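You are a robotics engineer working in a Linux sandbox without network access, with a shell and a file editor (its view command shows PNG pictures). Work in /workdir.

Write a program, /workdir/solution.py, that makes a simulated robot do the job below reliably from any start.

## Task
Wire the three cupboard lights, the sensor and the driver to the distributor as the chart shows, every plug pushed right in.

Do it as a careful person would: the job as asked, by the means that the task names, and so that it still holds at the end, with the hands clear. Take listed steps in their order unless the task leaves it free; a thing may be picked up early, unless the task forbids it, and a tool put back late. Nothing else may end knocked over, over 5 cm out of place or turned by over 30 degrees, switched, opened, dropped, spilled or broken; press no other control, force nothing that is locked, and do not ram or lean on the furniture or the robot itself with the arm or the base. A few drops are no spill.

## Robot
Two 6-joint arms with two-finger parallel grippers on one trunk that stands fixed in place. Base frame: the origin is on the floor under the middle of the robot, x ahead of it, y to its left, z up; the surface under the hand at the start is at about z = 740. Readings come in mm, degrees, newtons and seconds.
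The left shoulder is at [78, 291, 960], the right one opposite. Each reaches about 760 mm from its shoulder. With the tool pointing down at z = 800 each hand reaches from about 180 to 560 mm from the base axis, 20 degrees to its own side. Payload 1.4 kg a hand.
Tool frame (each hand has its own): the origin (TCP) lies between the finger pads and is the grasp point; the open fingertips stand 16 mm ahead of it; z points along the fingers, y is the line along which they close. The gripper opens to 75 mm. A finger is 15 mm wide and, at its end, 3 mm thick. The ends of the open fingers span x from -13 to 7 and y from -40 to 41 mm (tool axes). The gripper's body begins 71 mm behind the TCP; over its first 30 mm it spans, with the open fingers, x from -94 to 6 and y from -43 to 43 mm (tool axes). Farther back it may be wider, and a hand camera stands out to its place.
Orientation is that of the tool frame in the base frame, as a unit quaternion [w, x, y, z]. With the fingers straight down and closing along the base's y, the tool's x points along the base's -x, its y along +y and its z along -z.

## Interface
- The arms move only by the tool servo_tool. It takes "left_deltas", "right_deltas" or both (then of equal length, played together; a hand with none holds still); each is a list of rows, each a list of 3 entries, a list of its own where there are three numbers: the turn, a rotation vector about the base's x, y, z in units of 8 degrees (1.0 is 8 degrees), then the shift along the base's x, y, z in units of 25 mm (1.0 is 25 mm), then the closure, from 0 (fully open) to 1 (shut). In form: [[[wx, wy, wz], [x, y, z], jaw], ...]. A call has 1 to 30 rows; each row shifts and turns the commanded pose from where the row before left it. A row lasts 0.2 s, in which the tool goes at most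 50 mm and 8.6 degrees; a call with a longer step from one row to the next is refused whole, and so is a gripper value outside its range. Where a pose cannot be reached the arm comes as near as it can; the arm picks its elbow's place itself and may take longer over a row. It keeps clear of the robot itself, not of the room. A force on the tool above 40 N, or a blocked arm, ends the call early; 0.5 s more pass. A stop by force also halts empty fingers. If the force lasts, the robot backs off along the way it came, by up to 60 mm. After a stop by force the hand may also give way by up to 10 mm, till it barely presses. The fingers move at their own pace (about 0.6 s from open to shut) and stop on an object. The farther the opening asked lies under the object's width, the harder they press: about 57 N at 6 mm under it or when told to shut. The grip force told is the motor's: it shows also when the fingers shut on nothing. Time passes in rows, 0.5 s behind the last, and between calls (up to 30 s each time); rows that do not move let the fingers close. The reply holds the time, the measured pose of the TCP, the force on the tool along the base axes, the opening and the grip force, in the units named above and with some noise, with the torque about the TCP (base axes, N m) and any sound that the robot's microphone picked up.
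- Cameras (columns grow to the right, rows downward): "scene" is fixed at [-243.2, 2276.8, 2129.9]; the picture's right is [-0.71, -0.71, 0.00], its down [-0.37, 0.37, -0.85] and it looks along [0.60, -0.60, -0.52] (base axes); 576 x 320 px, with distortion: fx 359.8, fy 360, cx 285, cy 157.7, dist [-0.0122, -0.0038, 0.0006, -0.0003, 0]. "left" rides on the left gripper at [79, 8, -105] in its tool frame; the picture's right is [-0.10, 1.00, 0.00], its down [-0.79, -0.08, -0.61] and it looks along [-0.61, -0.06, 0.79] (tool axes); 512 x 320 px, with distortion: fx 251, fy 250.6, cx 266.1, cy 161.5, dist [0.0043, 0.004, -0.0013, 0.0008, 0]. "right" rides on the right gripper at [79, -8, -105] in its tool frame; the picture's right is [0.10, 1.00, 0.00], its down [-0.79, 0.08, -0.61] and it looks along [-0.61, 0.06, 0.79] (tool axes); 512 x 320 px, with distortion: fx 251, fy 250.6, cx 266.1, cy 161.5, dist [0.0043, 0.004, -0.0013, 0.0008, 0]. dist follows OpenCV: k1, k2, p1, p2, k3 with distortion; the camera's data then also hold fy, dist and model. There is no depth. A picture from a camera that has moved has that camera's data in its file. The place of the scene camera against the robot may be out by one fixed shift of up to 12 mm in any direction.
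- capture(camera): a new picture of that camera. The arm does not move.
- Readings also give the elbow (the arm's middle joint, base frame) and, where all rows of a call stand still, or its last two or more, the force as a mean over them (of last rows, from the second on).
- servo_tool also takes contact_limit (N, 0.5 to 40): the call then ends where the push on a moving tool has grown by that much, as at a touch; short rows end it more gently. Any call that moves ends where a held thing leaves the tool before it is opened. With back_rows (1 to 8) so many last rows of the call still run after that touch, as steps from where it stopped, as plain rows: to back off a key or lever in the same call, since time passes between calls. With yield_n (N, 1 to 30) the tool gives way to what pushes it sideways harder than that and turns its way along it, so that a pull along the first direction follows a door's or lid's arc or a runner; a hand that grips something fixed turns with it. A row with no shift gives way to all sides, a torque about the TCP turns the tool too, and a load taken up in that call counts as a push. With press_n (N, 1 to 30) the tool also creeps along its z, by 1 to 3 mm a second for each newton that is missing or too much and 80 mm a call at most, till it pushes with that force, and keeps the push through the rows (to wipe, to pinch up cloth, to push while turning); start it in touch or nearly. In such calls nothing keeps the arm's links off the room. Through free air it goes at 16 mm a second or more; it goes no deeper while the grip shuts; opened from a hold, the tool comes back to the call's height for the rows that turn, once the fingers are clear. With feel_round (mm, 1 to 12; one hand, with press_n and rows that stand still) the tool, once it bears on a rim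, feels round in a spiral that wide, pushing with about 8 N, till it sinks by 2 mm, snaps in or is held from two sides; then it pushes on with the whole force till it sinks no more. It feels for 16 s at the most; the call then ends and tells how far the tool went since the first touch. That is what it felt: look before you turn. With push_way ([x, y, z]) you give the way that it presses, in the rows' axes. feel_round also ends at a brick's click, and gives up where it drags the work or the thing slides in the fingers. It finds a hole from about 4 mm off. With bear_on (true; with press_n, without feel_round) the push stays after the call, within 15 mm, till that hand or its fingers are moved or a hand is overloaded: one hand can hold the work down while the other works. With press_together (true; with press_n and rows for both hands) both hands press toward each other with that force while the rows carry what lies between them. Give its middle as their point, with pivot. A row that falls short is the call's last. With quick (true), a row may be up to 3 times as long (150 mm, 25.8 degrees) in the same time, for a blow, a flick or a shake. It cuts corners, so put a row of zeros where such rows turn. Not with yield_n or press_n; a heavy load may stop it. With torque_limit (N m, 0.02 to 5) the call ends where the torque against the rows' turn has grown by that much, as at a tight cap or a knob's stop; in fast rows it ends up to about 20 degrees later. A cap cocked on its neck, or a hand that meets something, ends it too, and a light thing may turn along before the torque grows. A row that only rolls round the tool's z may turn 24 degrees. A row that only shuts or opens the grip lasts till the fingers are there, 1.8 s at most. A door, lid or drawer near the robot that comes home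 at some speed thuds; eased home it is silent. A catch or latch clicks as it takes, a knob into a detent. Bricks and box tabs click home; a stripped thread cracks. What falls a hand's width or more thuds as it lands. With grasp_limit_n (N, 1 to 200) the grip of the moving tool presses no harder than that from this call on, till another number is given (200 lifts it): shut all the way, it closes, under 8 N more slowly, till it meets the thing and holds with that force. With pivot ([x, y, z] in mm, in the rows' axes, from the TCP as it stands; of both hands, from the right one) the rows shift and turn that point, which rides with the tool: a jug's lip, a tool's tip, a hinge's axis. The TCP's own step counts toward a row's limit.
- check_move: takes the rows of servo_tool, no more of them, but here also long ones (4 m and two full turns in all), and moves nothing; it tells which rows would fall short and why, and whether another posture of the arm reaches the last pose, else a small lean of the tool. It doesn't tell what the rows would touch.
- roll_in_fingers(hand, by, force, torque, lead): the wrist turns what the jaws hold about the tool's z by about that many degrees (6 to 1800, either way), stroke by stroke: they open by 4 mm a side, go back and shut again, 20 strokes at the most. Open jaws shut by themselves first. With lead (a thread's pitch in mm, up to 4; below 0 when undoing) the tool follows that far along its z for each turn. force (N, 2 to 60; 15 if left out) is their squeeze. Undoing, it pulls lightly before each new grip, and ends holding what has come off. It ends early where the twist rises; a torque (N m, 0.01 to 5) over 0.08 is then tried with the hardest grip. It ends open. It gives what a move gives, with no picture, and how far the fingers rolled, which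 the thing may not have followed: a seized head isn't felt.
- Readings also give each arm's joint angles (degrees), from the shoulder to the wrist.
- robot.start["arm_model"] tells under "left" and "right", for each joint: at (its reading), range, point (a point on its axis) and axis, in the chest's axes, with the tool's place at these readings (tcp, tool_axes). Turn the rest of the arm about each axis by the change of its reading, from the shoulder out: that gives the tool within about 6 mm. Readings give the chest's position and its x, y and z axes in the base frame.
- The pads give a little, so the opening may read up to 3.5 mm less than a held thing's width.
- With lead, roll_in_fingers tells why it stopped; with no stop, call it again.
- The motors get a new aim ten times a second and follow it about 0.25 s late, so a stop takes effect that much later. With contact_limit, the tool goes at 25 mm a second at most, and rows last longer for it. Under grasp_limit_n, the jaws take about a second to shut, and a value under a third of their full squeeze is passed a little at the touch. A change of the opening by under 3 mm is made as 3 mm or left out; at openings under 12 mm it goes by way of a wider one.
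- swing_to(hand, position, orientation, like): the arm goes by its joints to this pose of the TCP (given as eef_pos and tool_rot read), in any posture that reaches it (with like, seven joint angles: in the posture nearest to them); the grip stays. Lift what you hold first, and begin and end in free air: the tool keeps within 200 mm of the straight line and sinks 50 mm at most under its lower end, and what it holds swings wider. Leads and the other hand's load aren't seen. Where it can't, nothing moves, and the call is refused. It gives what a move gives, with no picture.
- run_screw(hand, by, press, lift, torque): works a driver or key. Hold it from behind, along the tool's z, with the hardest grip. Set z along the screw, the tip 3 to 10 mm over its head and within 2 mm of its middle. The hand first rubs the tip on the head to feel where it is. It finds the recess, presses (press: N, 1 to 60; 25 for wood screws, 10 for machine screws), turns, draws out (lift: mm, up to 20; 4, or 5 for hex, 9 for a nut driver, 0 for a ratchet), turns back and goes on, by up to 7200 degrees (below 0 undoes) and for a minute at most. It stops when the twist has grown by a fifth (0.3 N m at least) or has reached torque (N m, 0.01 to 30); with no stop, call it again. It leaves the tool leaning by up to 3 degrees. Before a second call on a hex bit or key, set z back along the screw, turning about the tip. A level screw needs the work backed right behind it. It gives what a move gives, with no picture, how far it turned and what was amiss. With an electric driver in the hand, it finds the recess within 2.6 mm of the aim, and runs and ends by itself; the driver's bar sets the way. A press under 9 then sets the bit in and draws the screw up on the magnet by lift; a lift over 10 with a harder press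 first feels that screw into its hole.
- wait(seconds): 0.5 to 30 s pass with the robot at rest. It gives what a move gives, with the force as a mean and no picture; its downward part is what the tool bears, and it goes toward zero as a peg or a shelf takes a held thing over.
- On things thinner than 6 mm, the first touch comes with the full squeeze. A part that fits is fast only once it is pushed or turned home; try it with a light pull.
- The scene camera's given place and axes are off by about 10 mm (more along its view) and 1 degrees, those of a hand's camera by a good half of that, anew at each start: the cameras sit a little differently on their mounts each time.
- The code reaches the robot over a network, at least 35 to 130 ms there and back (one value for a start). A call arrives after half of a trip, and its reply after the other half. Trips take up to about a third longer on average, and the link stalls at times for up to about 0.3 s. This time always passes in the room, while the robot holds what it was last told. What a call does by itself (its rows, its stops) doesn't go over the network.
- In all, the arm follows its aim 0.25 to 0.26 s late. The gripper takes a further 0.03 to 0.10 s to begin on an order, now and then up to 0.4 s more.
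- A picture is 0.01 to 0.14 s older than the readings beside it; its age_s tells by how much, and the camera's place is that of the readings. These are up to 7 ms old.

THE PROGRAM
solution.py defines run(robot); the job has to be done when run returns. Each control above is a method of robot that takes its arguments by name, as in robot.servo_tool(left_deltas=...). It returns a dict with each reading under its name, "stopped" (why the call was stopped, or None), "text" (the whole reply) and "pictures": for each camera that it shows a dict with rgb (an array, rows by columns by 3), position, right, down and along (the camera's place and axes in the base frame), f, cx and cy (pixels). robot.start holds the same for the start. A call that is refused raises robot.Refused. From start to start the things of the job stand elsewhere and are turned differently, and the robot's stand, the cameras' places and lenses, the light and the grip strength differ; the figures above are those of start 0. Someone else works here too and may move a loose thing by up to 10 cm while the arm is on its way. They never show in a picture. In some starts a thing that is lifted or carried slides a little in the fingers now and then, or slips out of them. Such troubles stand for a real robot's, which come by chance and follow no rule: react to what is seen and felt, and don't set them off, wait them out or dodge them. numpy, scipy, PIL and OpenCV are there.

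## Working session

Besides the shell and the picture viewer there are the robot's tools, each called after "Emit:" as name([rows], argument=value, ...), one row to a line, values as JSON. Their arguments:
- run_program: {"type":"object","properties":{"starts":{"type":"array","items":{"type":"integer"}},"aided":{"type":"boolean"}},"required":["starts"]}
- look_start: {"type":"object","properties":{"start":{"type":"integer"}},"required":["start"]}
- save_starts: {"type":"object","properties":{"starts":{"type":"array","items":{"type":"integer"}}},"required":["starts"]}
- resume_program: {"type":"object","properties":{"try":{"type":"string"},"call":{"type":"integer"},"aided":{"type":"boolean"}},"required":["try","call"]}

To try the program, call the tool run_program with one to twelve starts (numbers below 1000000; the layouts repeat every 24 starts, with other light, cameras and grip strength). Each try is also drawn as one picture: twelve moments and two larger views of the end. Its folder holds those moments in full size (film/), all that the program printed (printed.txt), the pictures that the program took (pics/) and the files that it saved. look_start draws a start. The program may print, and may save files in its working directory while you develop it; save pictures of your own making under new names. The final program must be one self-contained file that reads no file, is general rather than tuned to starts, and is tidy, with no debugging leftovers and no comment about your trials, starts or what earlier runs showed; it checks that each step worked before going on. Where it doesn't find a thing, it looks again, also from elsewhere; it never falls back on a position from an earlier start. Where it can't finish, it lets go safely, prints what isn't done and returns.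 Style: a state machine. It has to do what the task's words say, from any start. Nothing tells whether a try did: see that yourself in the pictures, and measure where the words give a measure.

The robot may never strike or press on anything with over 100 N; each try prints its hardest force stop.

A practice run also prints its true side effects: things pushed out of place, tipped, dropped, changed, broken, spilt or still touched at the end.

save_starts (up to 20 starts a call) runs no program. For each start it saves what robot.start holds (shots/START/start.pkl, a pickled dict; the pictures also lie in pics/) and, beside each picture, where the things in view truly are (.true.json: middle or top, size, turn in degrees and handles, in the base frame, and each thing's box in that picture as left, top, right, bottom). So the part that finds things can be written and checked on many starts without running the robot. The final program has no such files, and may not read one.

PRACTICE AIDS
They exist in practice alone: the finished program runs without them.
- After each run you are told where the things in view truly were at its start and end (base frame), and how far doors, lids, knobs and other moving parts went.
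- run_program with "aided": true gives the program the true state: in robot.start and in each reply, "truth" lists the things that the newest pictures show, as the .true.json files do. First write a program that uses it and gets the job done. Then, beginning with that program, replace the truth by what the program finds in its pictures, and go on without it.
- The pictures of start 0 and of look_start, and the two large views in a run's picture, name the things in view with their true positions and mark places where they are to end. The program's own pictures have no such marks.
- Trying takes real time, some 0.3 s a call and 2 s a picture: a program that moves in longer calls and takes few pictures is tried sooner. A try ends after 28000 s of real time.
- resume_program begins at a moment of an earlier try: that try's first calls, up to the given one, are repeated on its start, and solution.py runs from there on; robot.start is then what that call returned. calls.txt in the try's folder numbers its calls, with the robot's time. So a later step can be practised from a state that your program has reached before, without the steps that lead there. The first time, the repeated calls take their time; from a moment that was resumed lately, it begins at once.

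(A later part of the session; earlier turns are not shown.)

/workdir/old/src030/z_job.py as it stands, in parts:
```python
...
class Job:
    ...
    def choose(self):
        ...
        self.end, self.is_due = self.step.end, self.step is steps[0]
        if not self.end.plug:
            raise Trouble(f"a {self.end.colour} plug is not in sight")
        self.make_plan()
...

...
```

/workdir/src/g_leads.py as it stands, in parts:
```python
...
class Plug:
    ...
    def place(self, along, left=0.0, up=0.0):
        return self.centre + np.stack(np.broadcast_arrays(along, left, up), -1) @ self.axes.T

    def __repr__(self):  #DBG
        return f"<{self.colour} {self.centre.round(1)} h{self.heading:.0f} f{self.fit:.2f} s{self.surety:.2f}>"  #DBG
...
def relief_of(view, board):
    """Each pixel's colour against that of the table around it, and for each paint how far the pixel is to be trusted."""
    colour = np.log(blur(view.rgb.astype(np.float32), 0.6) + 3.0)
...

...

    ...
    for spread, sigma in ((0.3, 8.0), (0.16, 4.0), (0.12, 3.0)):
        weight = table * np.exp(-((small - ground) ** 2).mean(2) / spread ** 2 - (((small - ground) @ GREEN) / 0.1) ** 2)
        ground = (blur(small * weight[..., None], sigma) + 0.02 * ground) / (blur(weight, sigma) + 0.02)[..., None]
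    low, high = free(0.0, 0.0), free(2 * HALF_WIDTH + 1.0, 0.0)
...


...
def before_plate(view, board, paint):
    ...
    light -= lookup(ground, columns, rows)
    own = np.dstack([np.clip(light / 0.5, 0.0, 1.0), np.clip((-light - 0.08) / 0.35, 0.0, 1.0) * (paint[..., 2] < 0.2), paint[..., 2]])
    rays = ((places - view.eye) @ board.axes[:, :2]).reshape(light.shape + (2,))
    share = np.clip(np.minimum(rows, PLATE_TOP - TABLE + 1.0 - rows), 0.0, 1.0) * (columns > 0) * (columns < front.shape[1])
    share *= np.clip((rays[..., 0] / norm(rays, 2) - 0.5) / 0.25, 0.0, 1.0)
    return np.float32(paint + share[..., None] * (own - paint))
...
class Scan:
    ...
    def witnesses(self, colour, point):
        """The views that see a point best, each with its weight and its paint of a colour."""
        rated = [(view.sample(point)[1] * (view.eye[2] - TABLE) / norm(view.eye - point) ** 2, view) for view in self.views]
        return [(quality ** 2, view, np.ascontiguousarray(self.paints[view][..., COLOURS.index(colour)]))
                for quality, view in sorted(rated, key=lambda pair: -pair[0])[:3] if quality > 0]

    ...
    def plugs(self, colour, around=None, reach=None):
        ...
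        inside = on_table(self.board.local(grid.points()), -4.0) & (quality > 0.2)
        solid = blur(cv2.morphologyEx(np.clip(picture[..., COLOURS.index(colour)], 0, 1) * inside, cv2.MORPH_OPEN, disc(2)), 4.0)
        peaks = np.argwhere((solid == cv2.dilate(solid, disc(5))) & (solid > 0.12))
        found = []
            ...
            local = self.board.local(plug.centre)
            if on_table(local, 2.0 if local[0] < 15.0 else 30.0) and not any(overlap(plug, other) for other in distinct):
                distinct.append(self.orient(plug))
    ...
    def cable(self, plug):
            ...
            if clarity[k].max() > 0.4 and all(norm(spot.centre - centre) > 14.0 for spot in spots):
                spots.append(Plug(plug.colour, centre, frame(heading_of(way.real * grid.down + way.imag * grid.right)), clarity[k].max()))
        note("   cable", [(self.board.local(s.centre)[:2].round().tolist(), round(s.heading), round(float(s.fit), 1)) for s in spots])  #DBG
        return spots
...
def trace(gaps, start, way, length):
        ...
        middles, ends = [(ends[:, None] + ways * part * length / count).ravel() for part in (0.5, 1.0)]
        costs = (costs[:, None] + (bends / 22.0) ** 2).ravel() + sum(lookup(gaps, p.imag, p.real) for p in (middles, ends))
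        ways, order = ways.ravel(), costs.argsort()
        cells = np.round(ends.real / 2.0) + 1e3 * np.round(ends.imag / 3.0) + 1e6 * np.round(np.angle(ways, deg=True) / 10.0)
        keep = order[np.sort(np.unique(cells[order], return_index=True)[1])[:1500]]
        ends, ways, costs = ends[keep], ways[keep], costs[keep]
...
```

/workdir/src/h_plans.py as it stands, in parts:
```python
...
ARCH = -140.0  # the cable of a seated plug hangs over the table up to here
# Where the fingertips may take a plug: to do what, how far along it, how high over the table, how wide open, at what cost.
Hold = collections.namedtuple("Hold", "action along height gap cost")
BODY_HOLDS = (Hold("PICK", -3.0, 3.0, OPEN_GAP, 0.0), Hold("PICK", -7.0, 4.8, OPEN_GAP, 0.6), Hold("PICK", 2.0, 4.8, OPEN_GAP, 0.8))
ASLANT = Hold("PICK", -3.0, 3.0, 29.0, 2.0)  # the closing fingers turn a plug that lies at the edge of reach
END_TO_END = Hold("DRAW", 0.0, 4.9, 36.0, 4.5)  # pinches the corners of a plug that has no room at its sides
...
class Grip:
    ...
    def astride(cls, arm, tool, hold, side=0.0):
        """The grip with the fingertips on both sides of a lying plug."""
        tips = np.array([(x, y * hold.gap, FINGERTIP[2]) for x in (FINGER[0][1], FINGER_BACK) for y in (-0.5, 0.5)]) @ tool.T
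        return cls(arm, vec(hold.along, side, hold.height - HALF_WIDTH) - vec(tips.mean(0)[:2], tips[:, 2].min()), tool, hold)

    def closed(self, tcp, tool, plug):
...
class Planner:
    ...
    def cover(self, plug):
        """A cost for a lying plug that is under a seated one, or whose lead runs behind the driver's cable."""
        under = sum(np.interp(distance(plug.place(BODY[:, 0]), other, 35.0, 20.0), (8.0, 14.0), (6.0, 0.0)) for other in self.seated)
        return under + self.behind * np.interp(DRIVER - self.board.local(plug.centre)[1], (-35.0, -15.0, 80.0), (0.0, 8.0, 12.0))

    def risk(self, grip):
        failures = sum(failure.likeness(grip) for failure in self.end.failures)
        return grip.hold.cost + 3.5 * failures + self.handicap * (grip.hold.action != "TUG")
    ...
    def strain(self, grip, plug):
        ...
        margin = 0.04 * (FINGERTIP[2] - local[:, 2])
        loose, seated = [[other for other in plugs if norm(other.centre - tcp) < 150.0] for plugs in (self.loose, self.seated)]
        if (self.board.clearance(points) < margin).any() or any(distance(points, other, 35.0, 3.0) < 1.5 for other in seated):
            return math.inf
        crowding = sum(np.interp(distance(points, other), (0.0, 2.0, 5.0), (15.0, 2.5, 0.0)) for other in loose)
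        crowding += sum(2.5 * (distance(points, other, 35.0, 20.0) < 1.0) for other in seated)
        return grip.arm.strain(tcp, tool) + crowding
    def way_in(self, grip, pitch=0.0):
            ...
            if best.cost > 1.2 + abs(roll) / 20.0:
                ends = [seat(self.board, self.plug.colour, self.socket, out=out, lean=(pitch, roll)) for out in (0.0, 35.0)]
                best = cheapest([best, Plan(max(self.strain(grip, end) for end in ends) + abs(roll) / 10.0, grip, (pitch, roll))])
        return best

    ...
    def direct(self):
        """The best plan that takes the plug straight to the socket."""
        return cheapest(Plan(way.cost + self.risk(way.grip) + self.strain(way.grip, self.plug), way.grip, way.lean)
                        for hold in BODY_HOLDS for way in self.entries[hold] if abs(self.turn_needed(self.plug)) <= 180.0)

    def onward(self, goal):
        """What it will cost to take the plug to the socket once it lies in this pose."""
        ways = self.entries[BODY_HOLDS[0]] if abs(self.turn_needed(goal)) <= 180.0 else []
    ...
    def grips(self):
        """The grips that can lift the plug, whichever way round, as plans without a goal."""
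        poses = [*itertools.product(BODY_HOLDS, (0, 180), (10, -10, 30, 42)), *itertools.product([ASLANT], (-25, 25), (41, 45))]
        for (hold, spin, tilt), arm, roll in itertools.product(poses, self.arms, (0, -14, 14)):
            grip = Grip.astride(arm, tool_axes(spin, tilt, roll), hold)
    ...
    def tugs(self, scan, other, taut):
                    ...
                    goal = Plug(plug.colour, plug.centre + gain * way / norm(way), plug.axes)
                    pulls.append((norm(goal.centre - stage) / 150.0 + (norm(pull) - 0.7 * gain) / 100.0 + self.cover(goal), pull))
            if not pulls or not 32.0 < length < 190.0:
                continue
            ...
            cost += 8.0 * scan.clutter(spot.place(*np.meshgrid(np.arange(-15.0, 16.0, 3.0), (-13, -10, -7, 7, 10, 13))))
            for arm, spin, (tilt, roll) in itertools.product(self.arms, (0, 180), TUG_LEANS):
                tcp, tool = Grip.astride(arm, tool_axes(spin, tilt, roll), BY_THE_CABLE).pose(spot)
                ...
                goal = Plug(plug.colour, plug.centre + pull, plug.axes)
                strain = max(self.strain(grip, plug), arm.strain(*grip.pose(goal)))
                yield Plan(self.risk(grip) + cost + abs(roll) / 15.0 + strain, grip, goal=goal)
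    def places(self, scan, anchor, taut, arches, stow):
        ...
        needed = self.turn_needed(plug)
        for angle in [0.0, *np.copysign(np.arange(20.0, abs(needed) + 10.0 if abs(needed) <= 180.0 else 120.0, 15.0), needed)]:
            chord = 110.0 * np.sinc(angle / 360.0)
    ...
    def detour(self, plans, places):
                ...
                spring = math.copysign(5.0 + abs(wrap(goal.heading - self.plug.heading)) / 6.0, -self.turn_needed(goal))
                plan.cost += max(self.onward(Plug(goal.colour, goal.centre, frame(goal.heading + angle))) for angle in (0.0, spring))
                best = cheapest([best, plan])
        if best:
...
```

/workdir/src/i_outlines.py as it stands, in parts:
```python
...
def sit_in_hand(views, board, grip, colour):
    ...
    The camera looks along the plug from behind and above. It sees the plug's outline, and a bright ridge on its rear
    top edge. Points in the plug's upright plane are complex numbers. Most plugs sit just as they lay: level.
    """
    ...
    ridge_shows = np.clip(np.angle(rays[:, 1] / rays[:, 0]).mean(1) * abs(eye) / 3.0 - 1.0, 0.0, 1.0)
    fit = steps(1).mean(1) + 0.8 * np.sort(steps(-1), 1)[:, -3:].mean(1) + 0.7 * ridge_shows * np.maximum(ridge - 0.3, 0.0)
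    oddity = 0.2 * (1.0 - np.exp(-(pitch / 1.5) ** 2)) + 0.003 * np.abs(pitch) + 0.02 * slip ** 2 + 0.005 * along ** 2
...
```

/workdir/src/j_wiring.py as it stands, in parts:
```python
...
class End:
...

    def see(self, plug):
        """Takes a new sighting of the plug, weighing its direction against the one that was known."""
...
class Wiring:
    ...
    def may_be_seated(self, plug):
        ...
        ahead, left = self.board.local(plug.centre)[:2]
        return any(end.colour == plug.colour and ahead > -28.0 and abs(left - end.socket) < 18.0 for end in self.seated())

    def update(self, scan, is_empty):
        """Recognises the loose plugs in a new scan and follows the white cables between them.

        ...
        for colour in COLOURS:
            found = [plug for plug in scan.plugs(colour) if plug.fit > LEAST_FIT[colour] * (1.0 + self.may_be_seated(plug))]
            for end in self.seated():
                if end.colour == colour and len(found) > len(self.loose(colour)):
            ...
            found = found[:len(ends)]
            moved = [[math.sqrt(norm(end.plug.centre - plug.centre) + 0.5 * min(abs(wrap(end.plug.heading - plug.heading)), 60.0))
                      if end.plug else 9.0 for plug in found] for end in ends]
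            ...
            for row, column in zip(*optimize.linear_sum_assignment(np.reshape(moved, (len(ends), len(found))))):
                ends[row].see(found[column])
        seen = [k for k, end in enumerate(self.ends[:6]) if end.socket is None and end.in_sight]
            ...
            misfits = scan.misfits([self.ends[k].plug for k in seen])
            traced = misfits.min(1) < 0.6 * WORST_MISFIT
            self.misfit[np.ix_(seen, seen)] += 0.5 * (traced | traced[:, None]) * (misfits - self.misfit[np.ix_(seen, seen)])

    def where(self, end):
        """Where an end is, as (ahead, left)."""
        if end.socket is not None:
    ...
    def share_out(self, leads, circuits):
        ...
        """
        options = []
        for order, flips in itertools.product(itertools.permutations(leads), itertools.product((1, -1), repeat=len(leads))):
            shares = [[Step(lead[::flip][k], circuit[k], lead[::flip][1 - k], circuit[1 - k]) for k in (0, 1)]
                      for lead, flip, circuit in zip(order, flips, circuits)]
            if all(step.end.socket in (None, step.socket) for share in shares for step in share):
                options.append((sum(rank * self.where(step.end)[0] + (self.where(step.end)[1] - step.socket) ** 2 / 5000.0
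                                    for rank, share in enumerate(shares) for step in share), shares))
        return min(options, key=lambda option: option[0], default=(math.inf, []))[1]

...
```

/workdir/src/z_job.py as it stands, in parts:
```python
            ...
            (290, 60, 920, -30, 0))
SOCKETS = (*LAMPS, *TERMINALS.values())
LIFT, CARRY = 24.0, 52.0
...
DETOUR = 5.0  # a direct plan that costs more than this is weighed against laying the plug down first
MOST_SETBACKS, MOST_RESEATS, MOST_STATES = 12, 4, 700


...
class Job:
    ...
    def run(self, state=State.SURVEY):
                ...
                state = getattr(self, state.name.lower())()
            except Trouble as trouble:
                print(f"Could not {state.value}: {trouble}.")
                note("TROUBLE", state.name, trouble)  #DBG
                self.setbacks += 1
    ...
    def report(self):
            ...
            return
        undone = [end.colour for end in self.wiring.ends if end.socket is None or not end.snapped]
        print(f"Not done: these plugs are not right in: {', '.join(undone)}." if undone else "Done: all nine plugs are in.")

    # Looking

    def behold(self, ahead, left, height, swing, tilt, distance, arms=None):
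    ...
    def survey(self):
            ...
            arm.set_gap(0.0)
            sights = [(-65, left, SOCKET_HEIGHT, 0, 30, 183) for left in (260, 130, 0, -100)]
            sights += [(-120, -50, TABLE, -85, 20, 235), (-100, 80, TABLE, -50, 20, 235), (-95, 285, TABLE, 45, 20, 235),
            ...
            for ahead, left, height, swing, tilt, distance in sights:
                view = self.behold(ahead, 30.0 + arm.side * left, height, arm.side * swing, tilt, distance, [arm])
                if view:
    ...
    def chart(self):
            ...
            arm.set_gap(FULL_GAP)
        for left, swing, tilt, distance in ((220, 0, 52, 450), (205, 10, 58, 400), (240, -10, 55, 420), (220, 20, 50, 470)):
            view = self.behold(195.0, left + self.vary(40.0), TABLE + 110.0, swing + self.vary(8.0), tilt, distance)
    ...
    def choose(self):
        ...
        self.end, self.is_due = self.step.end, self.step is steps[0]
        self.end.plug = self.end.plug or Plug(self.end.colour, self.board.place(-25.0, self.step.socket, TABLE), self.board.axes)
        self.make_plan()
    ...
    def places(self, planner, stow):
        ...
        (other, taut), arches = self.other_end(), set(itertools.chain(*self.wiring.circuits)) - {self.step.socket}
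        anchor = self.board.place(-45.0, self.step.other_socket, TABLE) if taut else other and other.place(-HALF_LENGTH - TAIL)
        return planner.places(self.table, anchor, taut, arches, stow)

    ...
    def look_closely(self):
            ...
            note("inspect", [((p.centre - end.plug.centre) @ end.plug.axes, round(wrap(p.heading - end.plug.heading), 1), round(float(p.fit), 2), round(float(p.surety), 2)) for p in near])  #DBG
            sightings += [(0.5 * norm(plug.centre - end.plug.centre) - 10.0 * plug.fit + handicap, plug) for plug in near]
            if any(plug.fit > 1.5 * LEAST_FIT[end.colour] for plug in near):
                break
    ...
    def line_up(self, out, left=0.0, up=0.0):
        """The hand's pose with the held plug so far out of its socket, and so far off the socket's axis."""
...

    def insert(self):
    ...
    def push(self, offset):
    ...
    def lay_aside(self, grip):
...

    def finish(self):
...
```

```bash
cd /workdir && cat > dev/tidy1.py <<'E'
exec(open('/workdir/dev/ed.py').read())
_rep = rep
def rep(a, b):
    try: _rep(a, b)
    except AssertionError as e: print("MISSED", e)
edit('src/g_leads.py')
rep('''self.axes.T

    def __repr__(self):  #DBG''','''self.axes.T
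    def __repr__(self):  #DBG''')
rep('''and for each paint how far the pixel is to be trusted."""''','''and for each paint how far to trust the pixel."""''')
rep('''        weight = table * np.exp(-((small - ground) ** 2).mean(2) / spread ** 2 - (((small - ground) @ GREEN) / 0.1) ** 2)
''','''        apart = small - ground
        weight = table * np.exp(-(apart ** 2).mean(2) / spread ** 2 - ((apart @ GREEN) / 0.1) ** 2)
''')
rep('''    own = np.dstack([np.clip(light / 0.5, 0.0, 1.0), np.clip((-light - 0.08) / 0.35, 0.0, 1.0) * (paint[..., 2] < 0.2), paint[..., 2]])
''','''    red = paint[..., 2]
    own = np.dstack([np.clip(light / 0.5, 0.0, 1.0), np.clip((-light - 0.08) / 0.35, 0.0, 1.0) * (red < 0.2), red])
''')
rep(''' * (columns > 0) * (columns < front.shape[1])
    share *= np.clip((rays''','''
    share *= (columns > 0) * (columns < front.shape[1]) * np.clip((rays''')
rep(''' ** 2, view) for view in self.views]
''',''' ** 2, view)
                 for view in self.views]
''')
rep('''        solid = blur(cv2.morphologyEx(np.clip(picture[..., COLOURS.index(colour)], 0, 1) * inside, cv2.MORPH_OPEN, disc(2)), 4.0)
''','''        paint = np.clip(picture[..., COLOURS.index(colour)], 0, 1) * inside
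        solid = blur(cv2.morphologyEx(paint, cv2.MORPH_OPEN, disc(2)), 4.0)
''')
rep('''            if on_table(local, 2.0 if local[0] < 15.0 else 30.0) and''','''            margin = 2.0 if local[0] < 15.0 else 30.0
            if on_table(local, margin) and''')
rep('''                spots.append(Plug(plug.colour, centre, frame(heading_of(way.real * grid.down + way.imag * grid.right)), clarity[k].max()))
''','''                heading = heading_of(way.real * grid.down + way.imag * grid.right)
                spots.append(Plug(plug.colour, centre, frame(heading), clarity[k].max()))
''')
rep('''        costs = (costs[:, None] + (bends / 22.0) ** 2).ravel() + sum(lookup(gaps, p.imag, p.real) for p in (middles, ends))
''','''        lacking = sum(lookup(gaps, places.imag, places.real) for places in (middles, ends))
        costs = (costs[:, None] + (bends / 22.0) ** 2).ravel() + lacking
''')
rep('''np.round(ends.real / 2.0) + 1e3 * np.round(ends.imag / 3.0) + 1e6 * np.round(np.angle(ways, deg=True) / 10.0)
''','''vec(1.0, 1e3, 1e6) @ np.round([ends.real / 2.0, ends.imag / 3.0, np.angle(ways, deg=True) / 10.0])
''')
edit('src/h_plans.py')
rep('''how high over the table, how wide open''','''how high up, how wide open''')
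rep('''OPEN_GAP, 0.6), Hold("PICK", 2.0''','''OPEN_GAP, 0.6),
              Hold("PICK", 2.0''')
rep('''        tips = np.array([(x, y * hold.gap, FINGERTIP[2]) for x in (FINGER[0][1], FINGER_BACK) for y in (-0.5, 0.5)]) @ tool.T
        return cls(arm, vec(hold.along, side, hold.height - HALF_WIDTH) - vec(tips.mean(0)[:2], tips[:, 2].min()), tool, hold)
''','''        tips = [(x, y * hold.gap, FINGERTIP[2]) for x in (FINGER[0][1], FINGER_BACK) for y in (-0.5, 0.5)] @ tool.T
        lowest = vec(tips.mean(0)[:2], tips[:, 2].min())
        return cls(arm, vec(hold.along, side, hold.height - HALF_WIDTH) - lowest, tool, hold)
''')
between('''        under = sum(np.interp(distance(plug.place(BODY''','''
    def risk''','''        body, beyond = plug.place(BODY[:, 0]), DRIVER - self.board.local(plug.centre)[1]
        under = sum(np.interp(distance(body, other, 35.0, 20.0), (8.0, 14.0), (6.0, 0.0)) for other in self.seated)
        return under + self.behind * np.interp(beyond, (-35.0, -15.0, 80.0), (0.0, 8.0, 12.0))
''')
between('''        loose, seated = [[other for other in plugs''','''            return math.inf''','''        loose, seated = [[other for other in plugs if norm(other.centre - tcp) < 150.0]
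                         for plugs in (self.loose, self.seated)]
        if ((self.board.clearance(points) < margin).any()
                or any(distance(points, other, 35.0, 3.0) < 1.5 for other in seated)):
''')
between('''                ends = [seat(self.board, self.plug.colour''','''        return best''','''                lean = (pitch, roll)
                ends = [seat(self.board, self.plug.colour, self.socket, out=out, lean=lean) for out in (0.0, 35.0)]
                strain = max(self.strain(grip, end) for end in ends)
                best = cheapest([best, Plan(strain + abs(roll) / 10.0, grip, lean)])
''')
between('''        return cheapest(Plan(way.cost + self.risk''','''
    def onward''','''        ways = itertools.chain(*self.entries.values()) if abs(self.turn_needed(self.plug)) <= 180.0 else []
        return cheapest(Plan(way.cost + self.risk(way.grip) + self.strain(way.grip, self.plug), way.grip, way.lean)
                        for way in ways)
''')
rep('''(10, -10, 30, 42)), *itertools''','''(10, -10, 30, 42)),
                 *itertools''')
rep('''                    pulls.append((norm(goal.centre - stage) / 150.0 + (norm(pull) - 0.7 * gain) / 100.0 + self.cover(goal), pull))
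''','''                    waste = norm(pull) - 0.7 * gain
                    pulls.append((norm(goal.centre - stage) / 150.0 + waste / 100.0 + self.cover(goal), pull))
''')
between('''            for arm, spin, (tilt, roll) in''','''                strain = max(self.strain(grip, plug)''','''            hold, goal = BY_THE_CABLE._replace(along=-length), Plug(plug.colour, plug.centre + pull, plug.axes)
            for arm, spin, (tilt, roll) in itertools.product(self.arms, (0, 180), TUG_LEANS):
                tcp, tool = Grip.astride(arm, tool_axes(spin, tilt, roll), BY_THE_CABLE).pose(spot)
                grip = Grip(arm, (tcp - plug.centre) @ plug.axes, plug.axes.T @ tool, hold)
''')
between('''        for angle in [0.0, *np.copysign''','''            chord =''','''        widest = abs(needed) + 10.0 if abs(needed) <= 180.0 else 120.0
        for angle in [0.0, *np.copysign(np.arange(20.0, widest, 15.0), needed)]:
''')
between('''                plan.cost += max(self.onward''','''                best = cheapest([best, plan])''','''                sprung = Plug(goal.colour, goal.centre, frame(goal.heading + spring))
                plan.cost += max(self.onward(goal), self.onward(sprung))
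''')
edit('src/i_outlines.py')
rep('''    fit = steps(1).mean(1) + 0.8 * np.sort(steps(-1), 1)[:, -3:].mean(1) + 0.7 *''','''    outline = steps(1).mean(1) + 0.8 * np.sort(steps(-1), 1)[:, -3:].mean(1)
    fit = outline + 0.7 *''')
rep('''Most plugs sit just as they lay: level.''','''In doubt it sits as it lay: level.''')
edit('src/j_wiring.py')
between('''        return any(end.colour == plug.colour and ahead''','''
    def update''','''        sockets = [end.socket for end in self.seated() if end.colour == plug.colour]
        return ahead > -28.0 and any(abs(left - socket) < 18.0 for socket in sockets)
''')
rep('''scan.plugs(colour) if plug.fit''','''scan.plugs(colour)
                     if plug.fit''')
between('''            moved = [[math.sqrt''','''                ends[row].see''','''            doubts = np.reshape([end.doubt(plug) for end in ends for plug in found], (len(ends), len(found)))
            for end in ends:
                end.in_sight = False
            for row, column in zip(*optimize.linear_sum_assignment(doubts)):
''')
rep('''    def see(self, plug):''','''    def doubt(self, plug):
        """A cost for taking a plug to be this end's, by how far it would have moved and turned."""
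        if not self.plug:
            return 9.0
        turned = min(abs(wrap(self.plug.heading - plug.heading)), 60.0)
        return math.sqrt(norm(self.plug.centre - plug.centre) + 0.5 * turned)

    def see(self, plug):''')
between('''            traced = misfits.min''','''
    def where''','''            traced, pairs = misfits.min(1) < 0.6 * WORST_MISFIT, np.ix_(seen, seen)
            self.misfit[pairs] += 0.5 * (traced | traced[:, None]) * (misfits - self.misfit[pairs])
''')
rep('''        options = []
        for order, flips in itertools.product(itertools.permutations(leads), itertools.product((1, -1), repeat=len(leads))):
''','''        options, ways_round = [], itertools.product((1, -1), repeat=len(leads))
        for order, flips in itertools.product(itertools.permutations(leads), ways_round):
''')
between('''                options.append((sum(rank''','''        return min(options''','''                cost = sum(rank * self.where(step.end)[0] + (self.where(step.end)[1] - step.socket) ** 2 / 5000.0
                           for rank, share in enumerate(shares) for step in share)
                options.append((cost, shares))
''')
edit('src/z_job.py')
between('''        undone = [end.colour''','''
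    # Looking''','''        undone = ", ".join(end.colour for end in self.wiring.ends if end.socket is None or not end.snapped)
        print(f"Not done: these plugs are not right in: {undone}." if undone else "Done: all nine plugs are in.")
''')
between('''            sights = [(-65, left''','''                view = self.behold(ahead, 30.0''','''            for ahead, left, height, swing, tilt, distance in SURVEY_SIGHTS:
''')
rep('''SOCKETS = (*LAMPS''','''# Near views of the sockets and of the table, as (ahead, to the arm's own side, height, swing, tilt, distance).
SURVEY_SIGHTS = (*[(-65, side, SOCKET_HEIGHT, 0, 30, 183) for side in (260, 130, 0, -100)],
                 (-120, -50, TABLE, -85, 20, 235), (-100, 80, TABLE, -50, 20, 235), (-95, 285, TABLE, 45, 20, 235),
                 (-120, 380, TABLE, 80, 20, 235), (-190, 300, TABLE, 0, 0, 235), (-150, 80, TABLE, 0, 0, 235))
# Views of the chart, as (left, swing, tilt, distance).
CHART_SIGHTS = ((220, 0, 52, 450), (205, 10, 58, 400), (240, -10, 55, 420), (220, 20, 50, 470))
SOCKETS = (*LAMPS''')
rep('''distance in ((220, 0, 52, 450), (205, 10, 58, 400), (240, -10, 55, 420), (220, 20, 50, 470)):''','''distance in CHART_SIGHTS:''')
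rep('''        self.end.plug = self.end.plug or Plug(''','''        if not self.end.plug:
            self.end.plug = Plug(''')
rep('''self.board.place(-45.0, self.step.other_socket, TABLE) if taut else other and other.place(-HALF_LENGTH - TAIL)
''','''(self.board.place(-45.0, self.step.other_socket, TABLE) if taut
                  else other.place(-HALF_LENGTH - TAIL) if other else None)
''')
rep('''handicap, plug) for plug in near]''','''handicap, plug)
                          for plug in near]''')
rep('''        return self.held.pose(seat(self.board, self.end.colour, self.step.socket + left, SOCKET_HEIGHT + up, out, self.plan.lean))
''','''        plug = seat(self.board, self.end.colour, self.step.socket + left, SOCKET_HEIGHT + up, out, self.plan.lean)
        return self.held.pose(plug)
''')
rep('''force * ahead) for spin in''','''force * ahead)
                                        for spin in''')
rep('''            self.put_down(grip, planner.detour([Plan(0.0, grip)], self.places(planner, stow=False)).goal or planner.plug)
''','''            plan = planner.detour([Plan(0.0, grip)], self.places(planner, stow=False))
            self.put_down(grip, plan.goal or planner.plug)
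''')
rep('''MOST_SETBACKS, MOST_RESEATS, MOST_STATES = 12, 4, 700
''','''MOST_SETBACKS, MOST_RESEATS, MOST_STATES = 30, 4, 700
UNUSABLE = (ValueError, IndexError, cv2.error)  # what comes of fitting something to a picture that does not show it
''')
rep('''            except Trouble as trouble:
''','''            except (Trouble, *UNUSABLE) as trouble:
''')
rep('''state.name, trouble)  #DBG''','''state.name, trouble if isinstance(trouble, Trouble) else _tb.format_exc())  #DBG''')
edit(None)
E
python3 dev/tidy1.py; python3 dev/build.py final; awk 'length>120{print NR": "length": "$0}' solution.py
cat > dev/same.py <<'E'
"""same.py oldsrc run... : replays each state of a try with the old and the new code and compares the notes and first rows"""
import sys,types,glob,pickle,re; sys.path.insert(0,'/workdir/dev'); import build
def load(folder):
    s='\n\n'.join(open(f).read() for f in sorted(glob.glob(folder+'/*.py')))+'\n\n_RESUME = None\n'+open('/workdir/dev/hooks.py').read()
    return compile(s,folder,'exec')
codes=[load(sys.argv[1]),load('/workdir/src')]
for run in sys.argv[2:]:
    d='/workdir/runs/'+run
    snaps=[(n,name) for n,name,_ in pickle.load(open(d+'/snaps.pkl','rb'))]
    for (n,name),(n2,_) in list(zip(snaps,snaps[1:]))[::5]:
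        logs=[]
        for c in codes:
            m=types.ModuleType('sol'); exec(c,m.__dict__)
            rec=m._Rec(None,(d,n2)); job,nm=m._thaw(rec,d,n,name)
            try: job.run(m.State[nm])
            except m._End: pass
            logs.append(m._LOG)
        print(run,n,name,len(logs[0]),'same' if logs[0]==logs[1] else 'DIFFERENT',flush=True)
        if logs[0]!=logs[1]:
            for a,b in zip(*logs):
                if a!=b: print('  ',a[:200],'\n  ',b[:200]); break
E
timeout 560 python3 dev/same.py old/src034 033_start239
```

```text
2285 lines
033_start239 71 SCAN 8 same
033_start239 102 SCAN 8 same
033_start239 137 SCAN 9 same
033_start239 183 CHOOSE 5 same
033_start239 224 SCAN 8 same
033_start239 258 INSERT 16 same
033_start239 301 GAUGE 3 same
033_start239 339 PICK 6 same
033_start239 389 INSPECT 4 same
033_start239 420 INSPECT 4 same
033_start239 465 CHOOSE 4 same
033_start239 494 CHOOSE 4 same
033_start239 525 SCAN 8 same
033_start239 556 INSERT 15 same
Could not see how the plug sits in the fingers: it hangs askew in the fingers.
Could not see how the plug sits in the fingers: it hangs askew in the fingers.
033_start239 600 GAUGE 4 same
033_start239 630 PICK 9 same
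033_start239 680 INSPECT 4 same
033_start239 731 CHOOSE 4 same
033_start239 762 VERIFY 11 same
```

```bash
cd /workdir && python3 dev/build.py final && python3 - <<'E'
import ast,collections,re
s=open('/workdir/solution.py').read(); t=ast.parse(s)
loads=collections.Counter(); 
for n in ast.walk(t):
    if isinstance(n,ast.Name) and isinstance(n.ctx,ast.Load): loads[n.id]+=1
    if isinstance(n,ast.Attribute) and isinstance(n.ctx,ast.Load): loads[n.attr]+=1
for n in ast.walk(t):
    if isinstance(n,(ast.FunctionDef,ast.ClassDef)) and not loads[n.name] and not n.name.startswith('__'): print('unused def',n.name)
    if isinstance(n,ast.Attribute) and isinstance(n.ctx,ast.Store) and not loads[n.attr]: print('unused attr',n.attr,n.lineno)
    if isinstance(n,(ast.Import,ast.ImportFrom)):
        for a in n.names:
            if not loads[a.asname or a.name]: print('unused import',a.name)
for n in t.body:
    if isinstance(n,ast.Assign):
        for x in ast.walk(n):
            if isinstance(x,ast.Name) and isinstance(x.ctx,ast.Store) and not loads[x.id]: print('unused global',x.id)
for f in ast.walk(t):
    if isinstance(f,ast.FunctionDef):
        L={x.id for x in ast.walk(f) if isinstance(x,ast.Name) and isinstance(x.ctx,ast.Load)}
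        for x in ast.walk(f):
            if isinstance(x,ast.Name) and isinstance(x.ctx,ast.Store) and x.id not in L and x.id!='_': print('unused local',f.name,x.id)
        for a in f.args.args:
            if a.arg not in L and a.arg not in('self','cls'): print('unused arg',f.name,a.arg)
print([l for l in s.splitlines() if re.search(r'note\(|DBG|open\(|pickle|truth|\bstart \d|trial',l)])
print(re.findall(r'\n\n\n\n+',s), re.findall(r' +\n',s)[:3])
E
grep -n "hand_margin\|import" solution.py | head -20
```

```text
2285 lines
unused def choose
unused def inspect
unused def draw
unused def tug
unused def pick
unused def lay
unused def gauge
unused def insert
unused def verify
unused def reseat
unused def recover
unused def finish
[]
[] []
3:import collections
4:import enum
5:import functools
6:import itertools
7:import math
9:import cv2
10:import numpy as np
11:from scipy import ndimage, optimize, sparse
12:from scipy.sparse import csgraph
202:            self._open = (~grow(self.hand_mask(), self.arm.hand_margin)).astype(np.float32)
302:        self.hand_margin = 22
420:    arm.eye, arm.hand_margin = eye, 4
```

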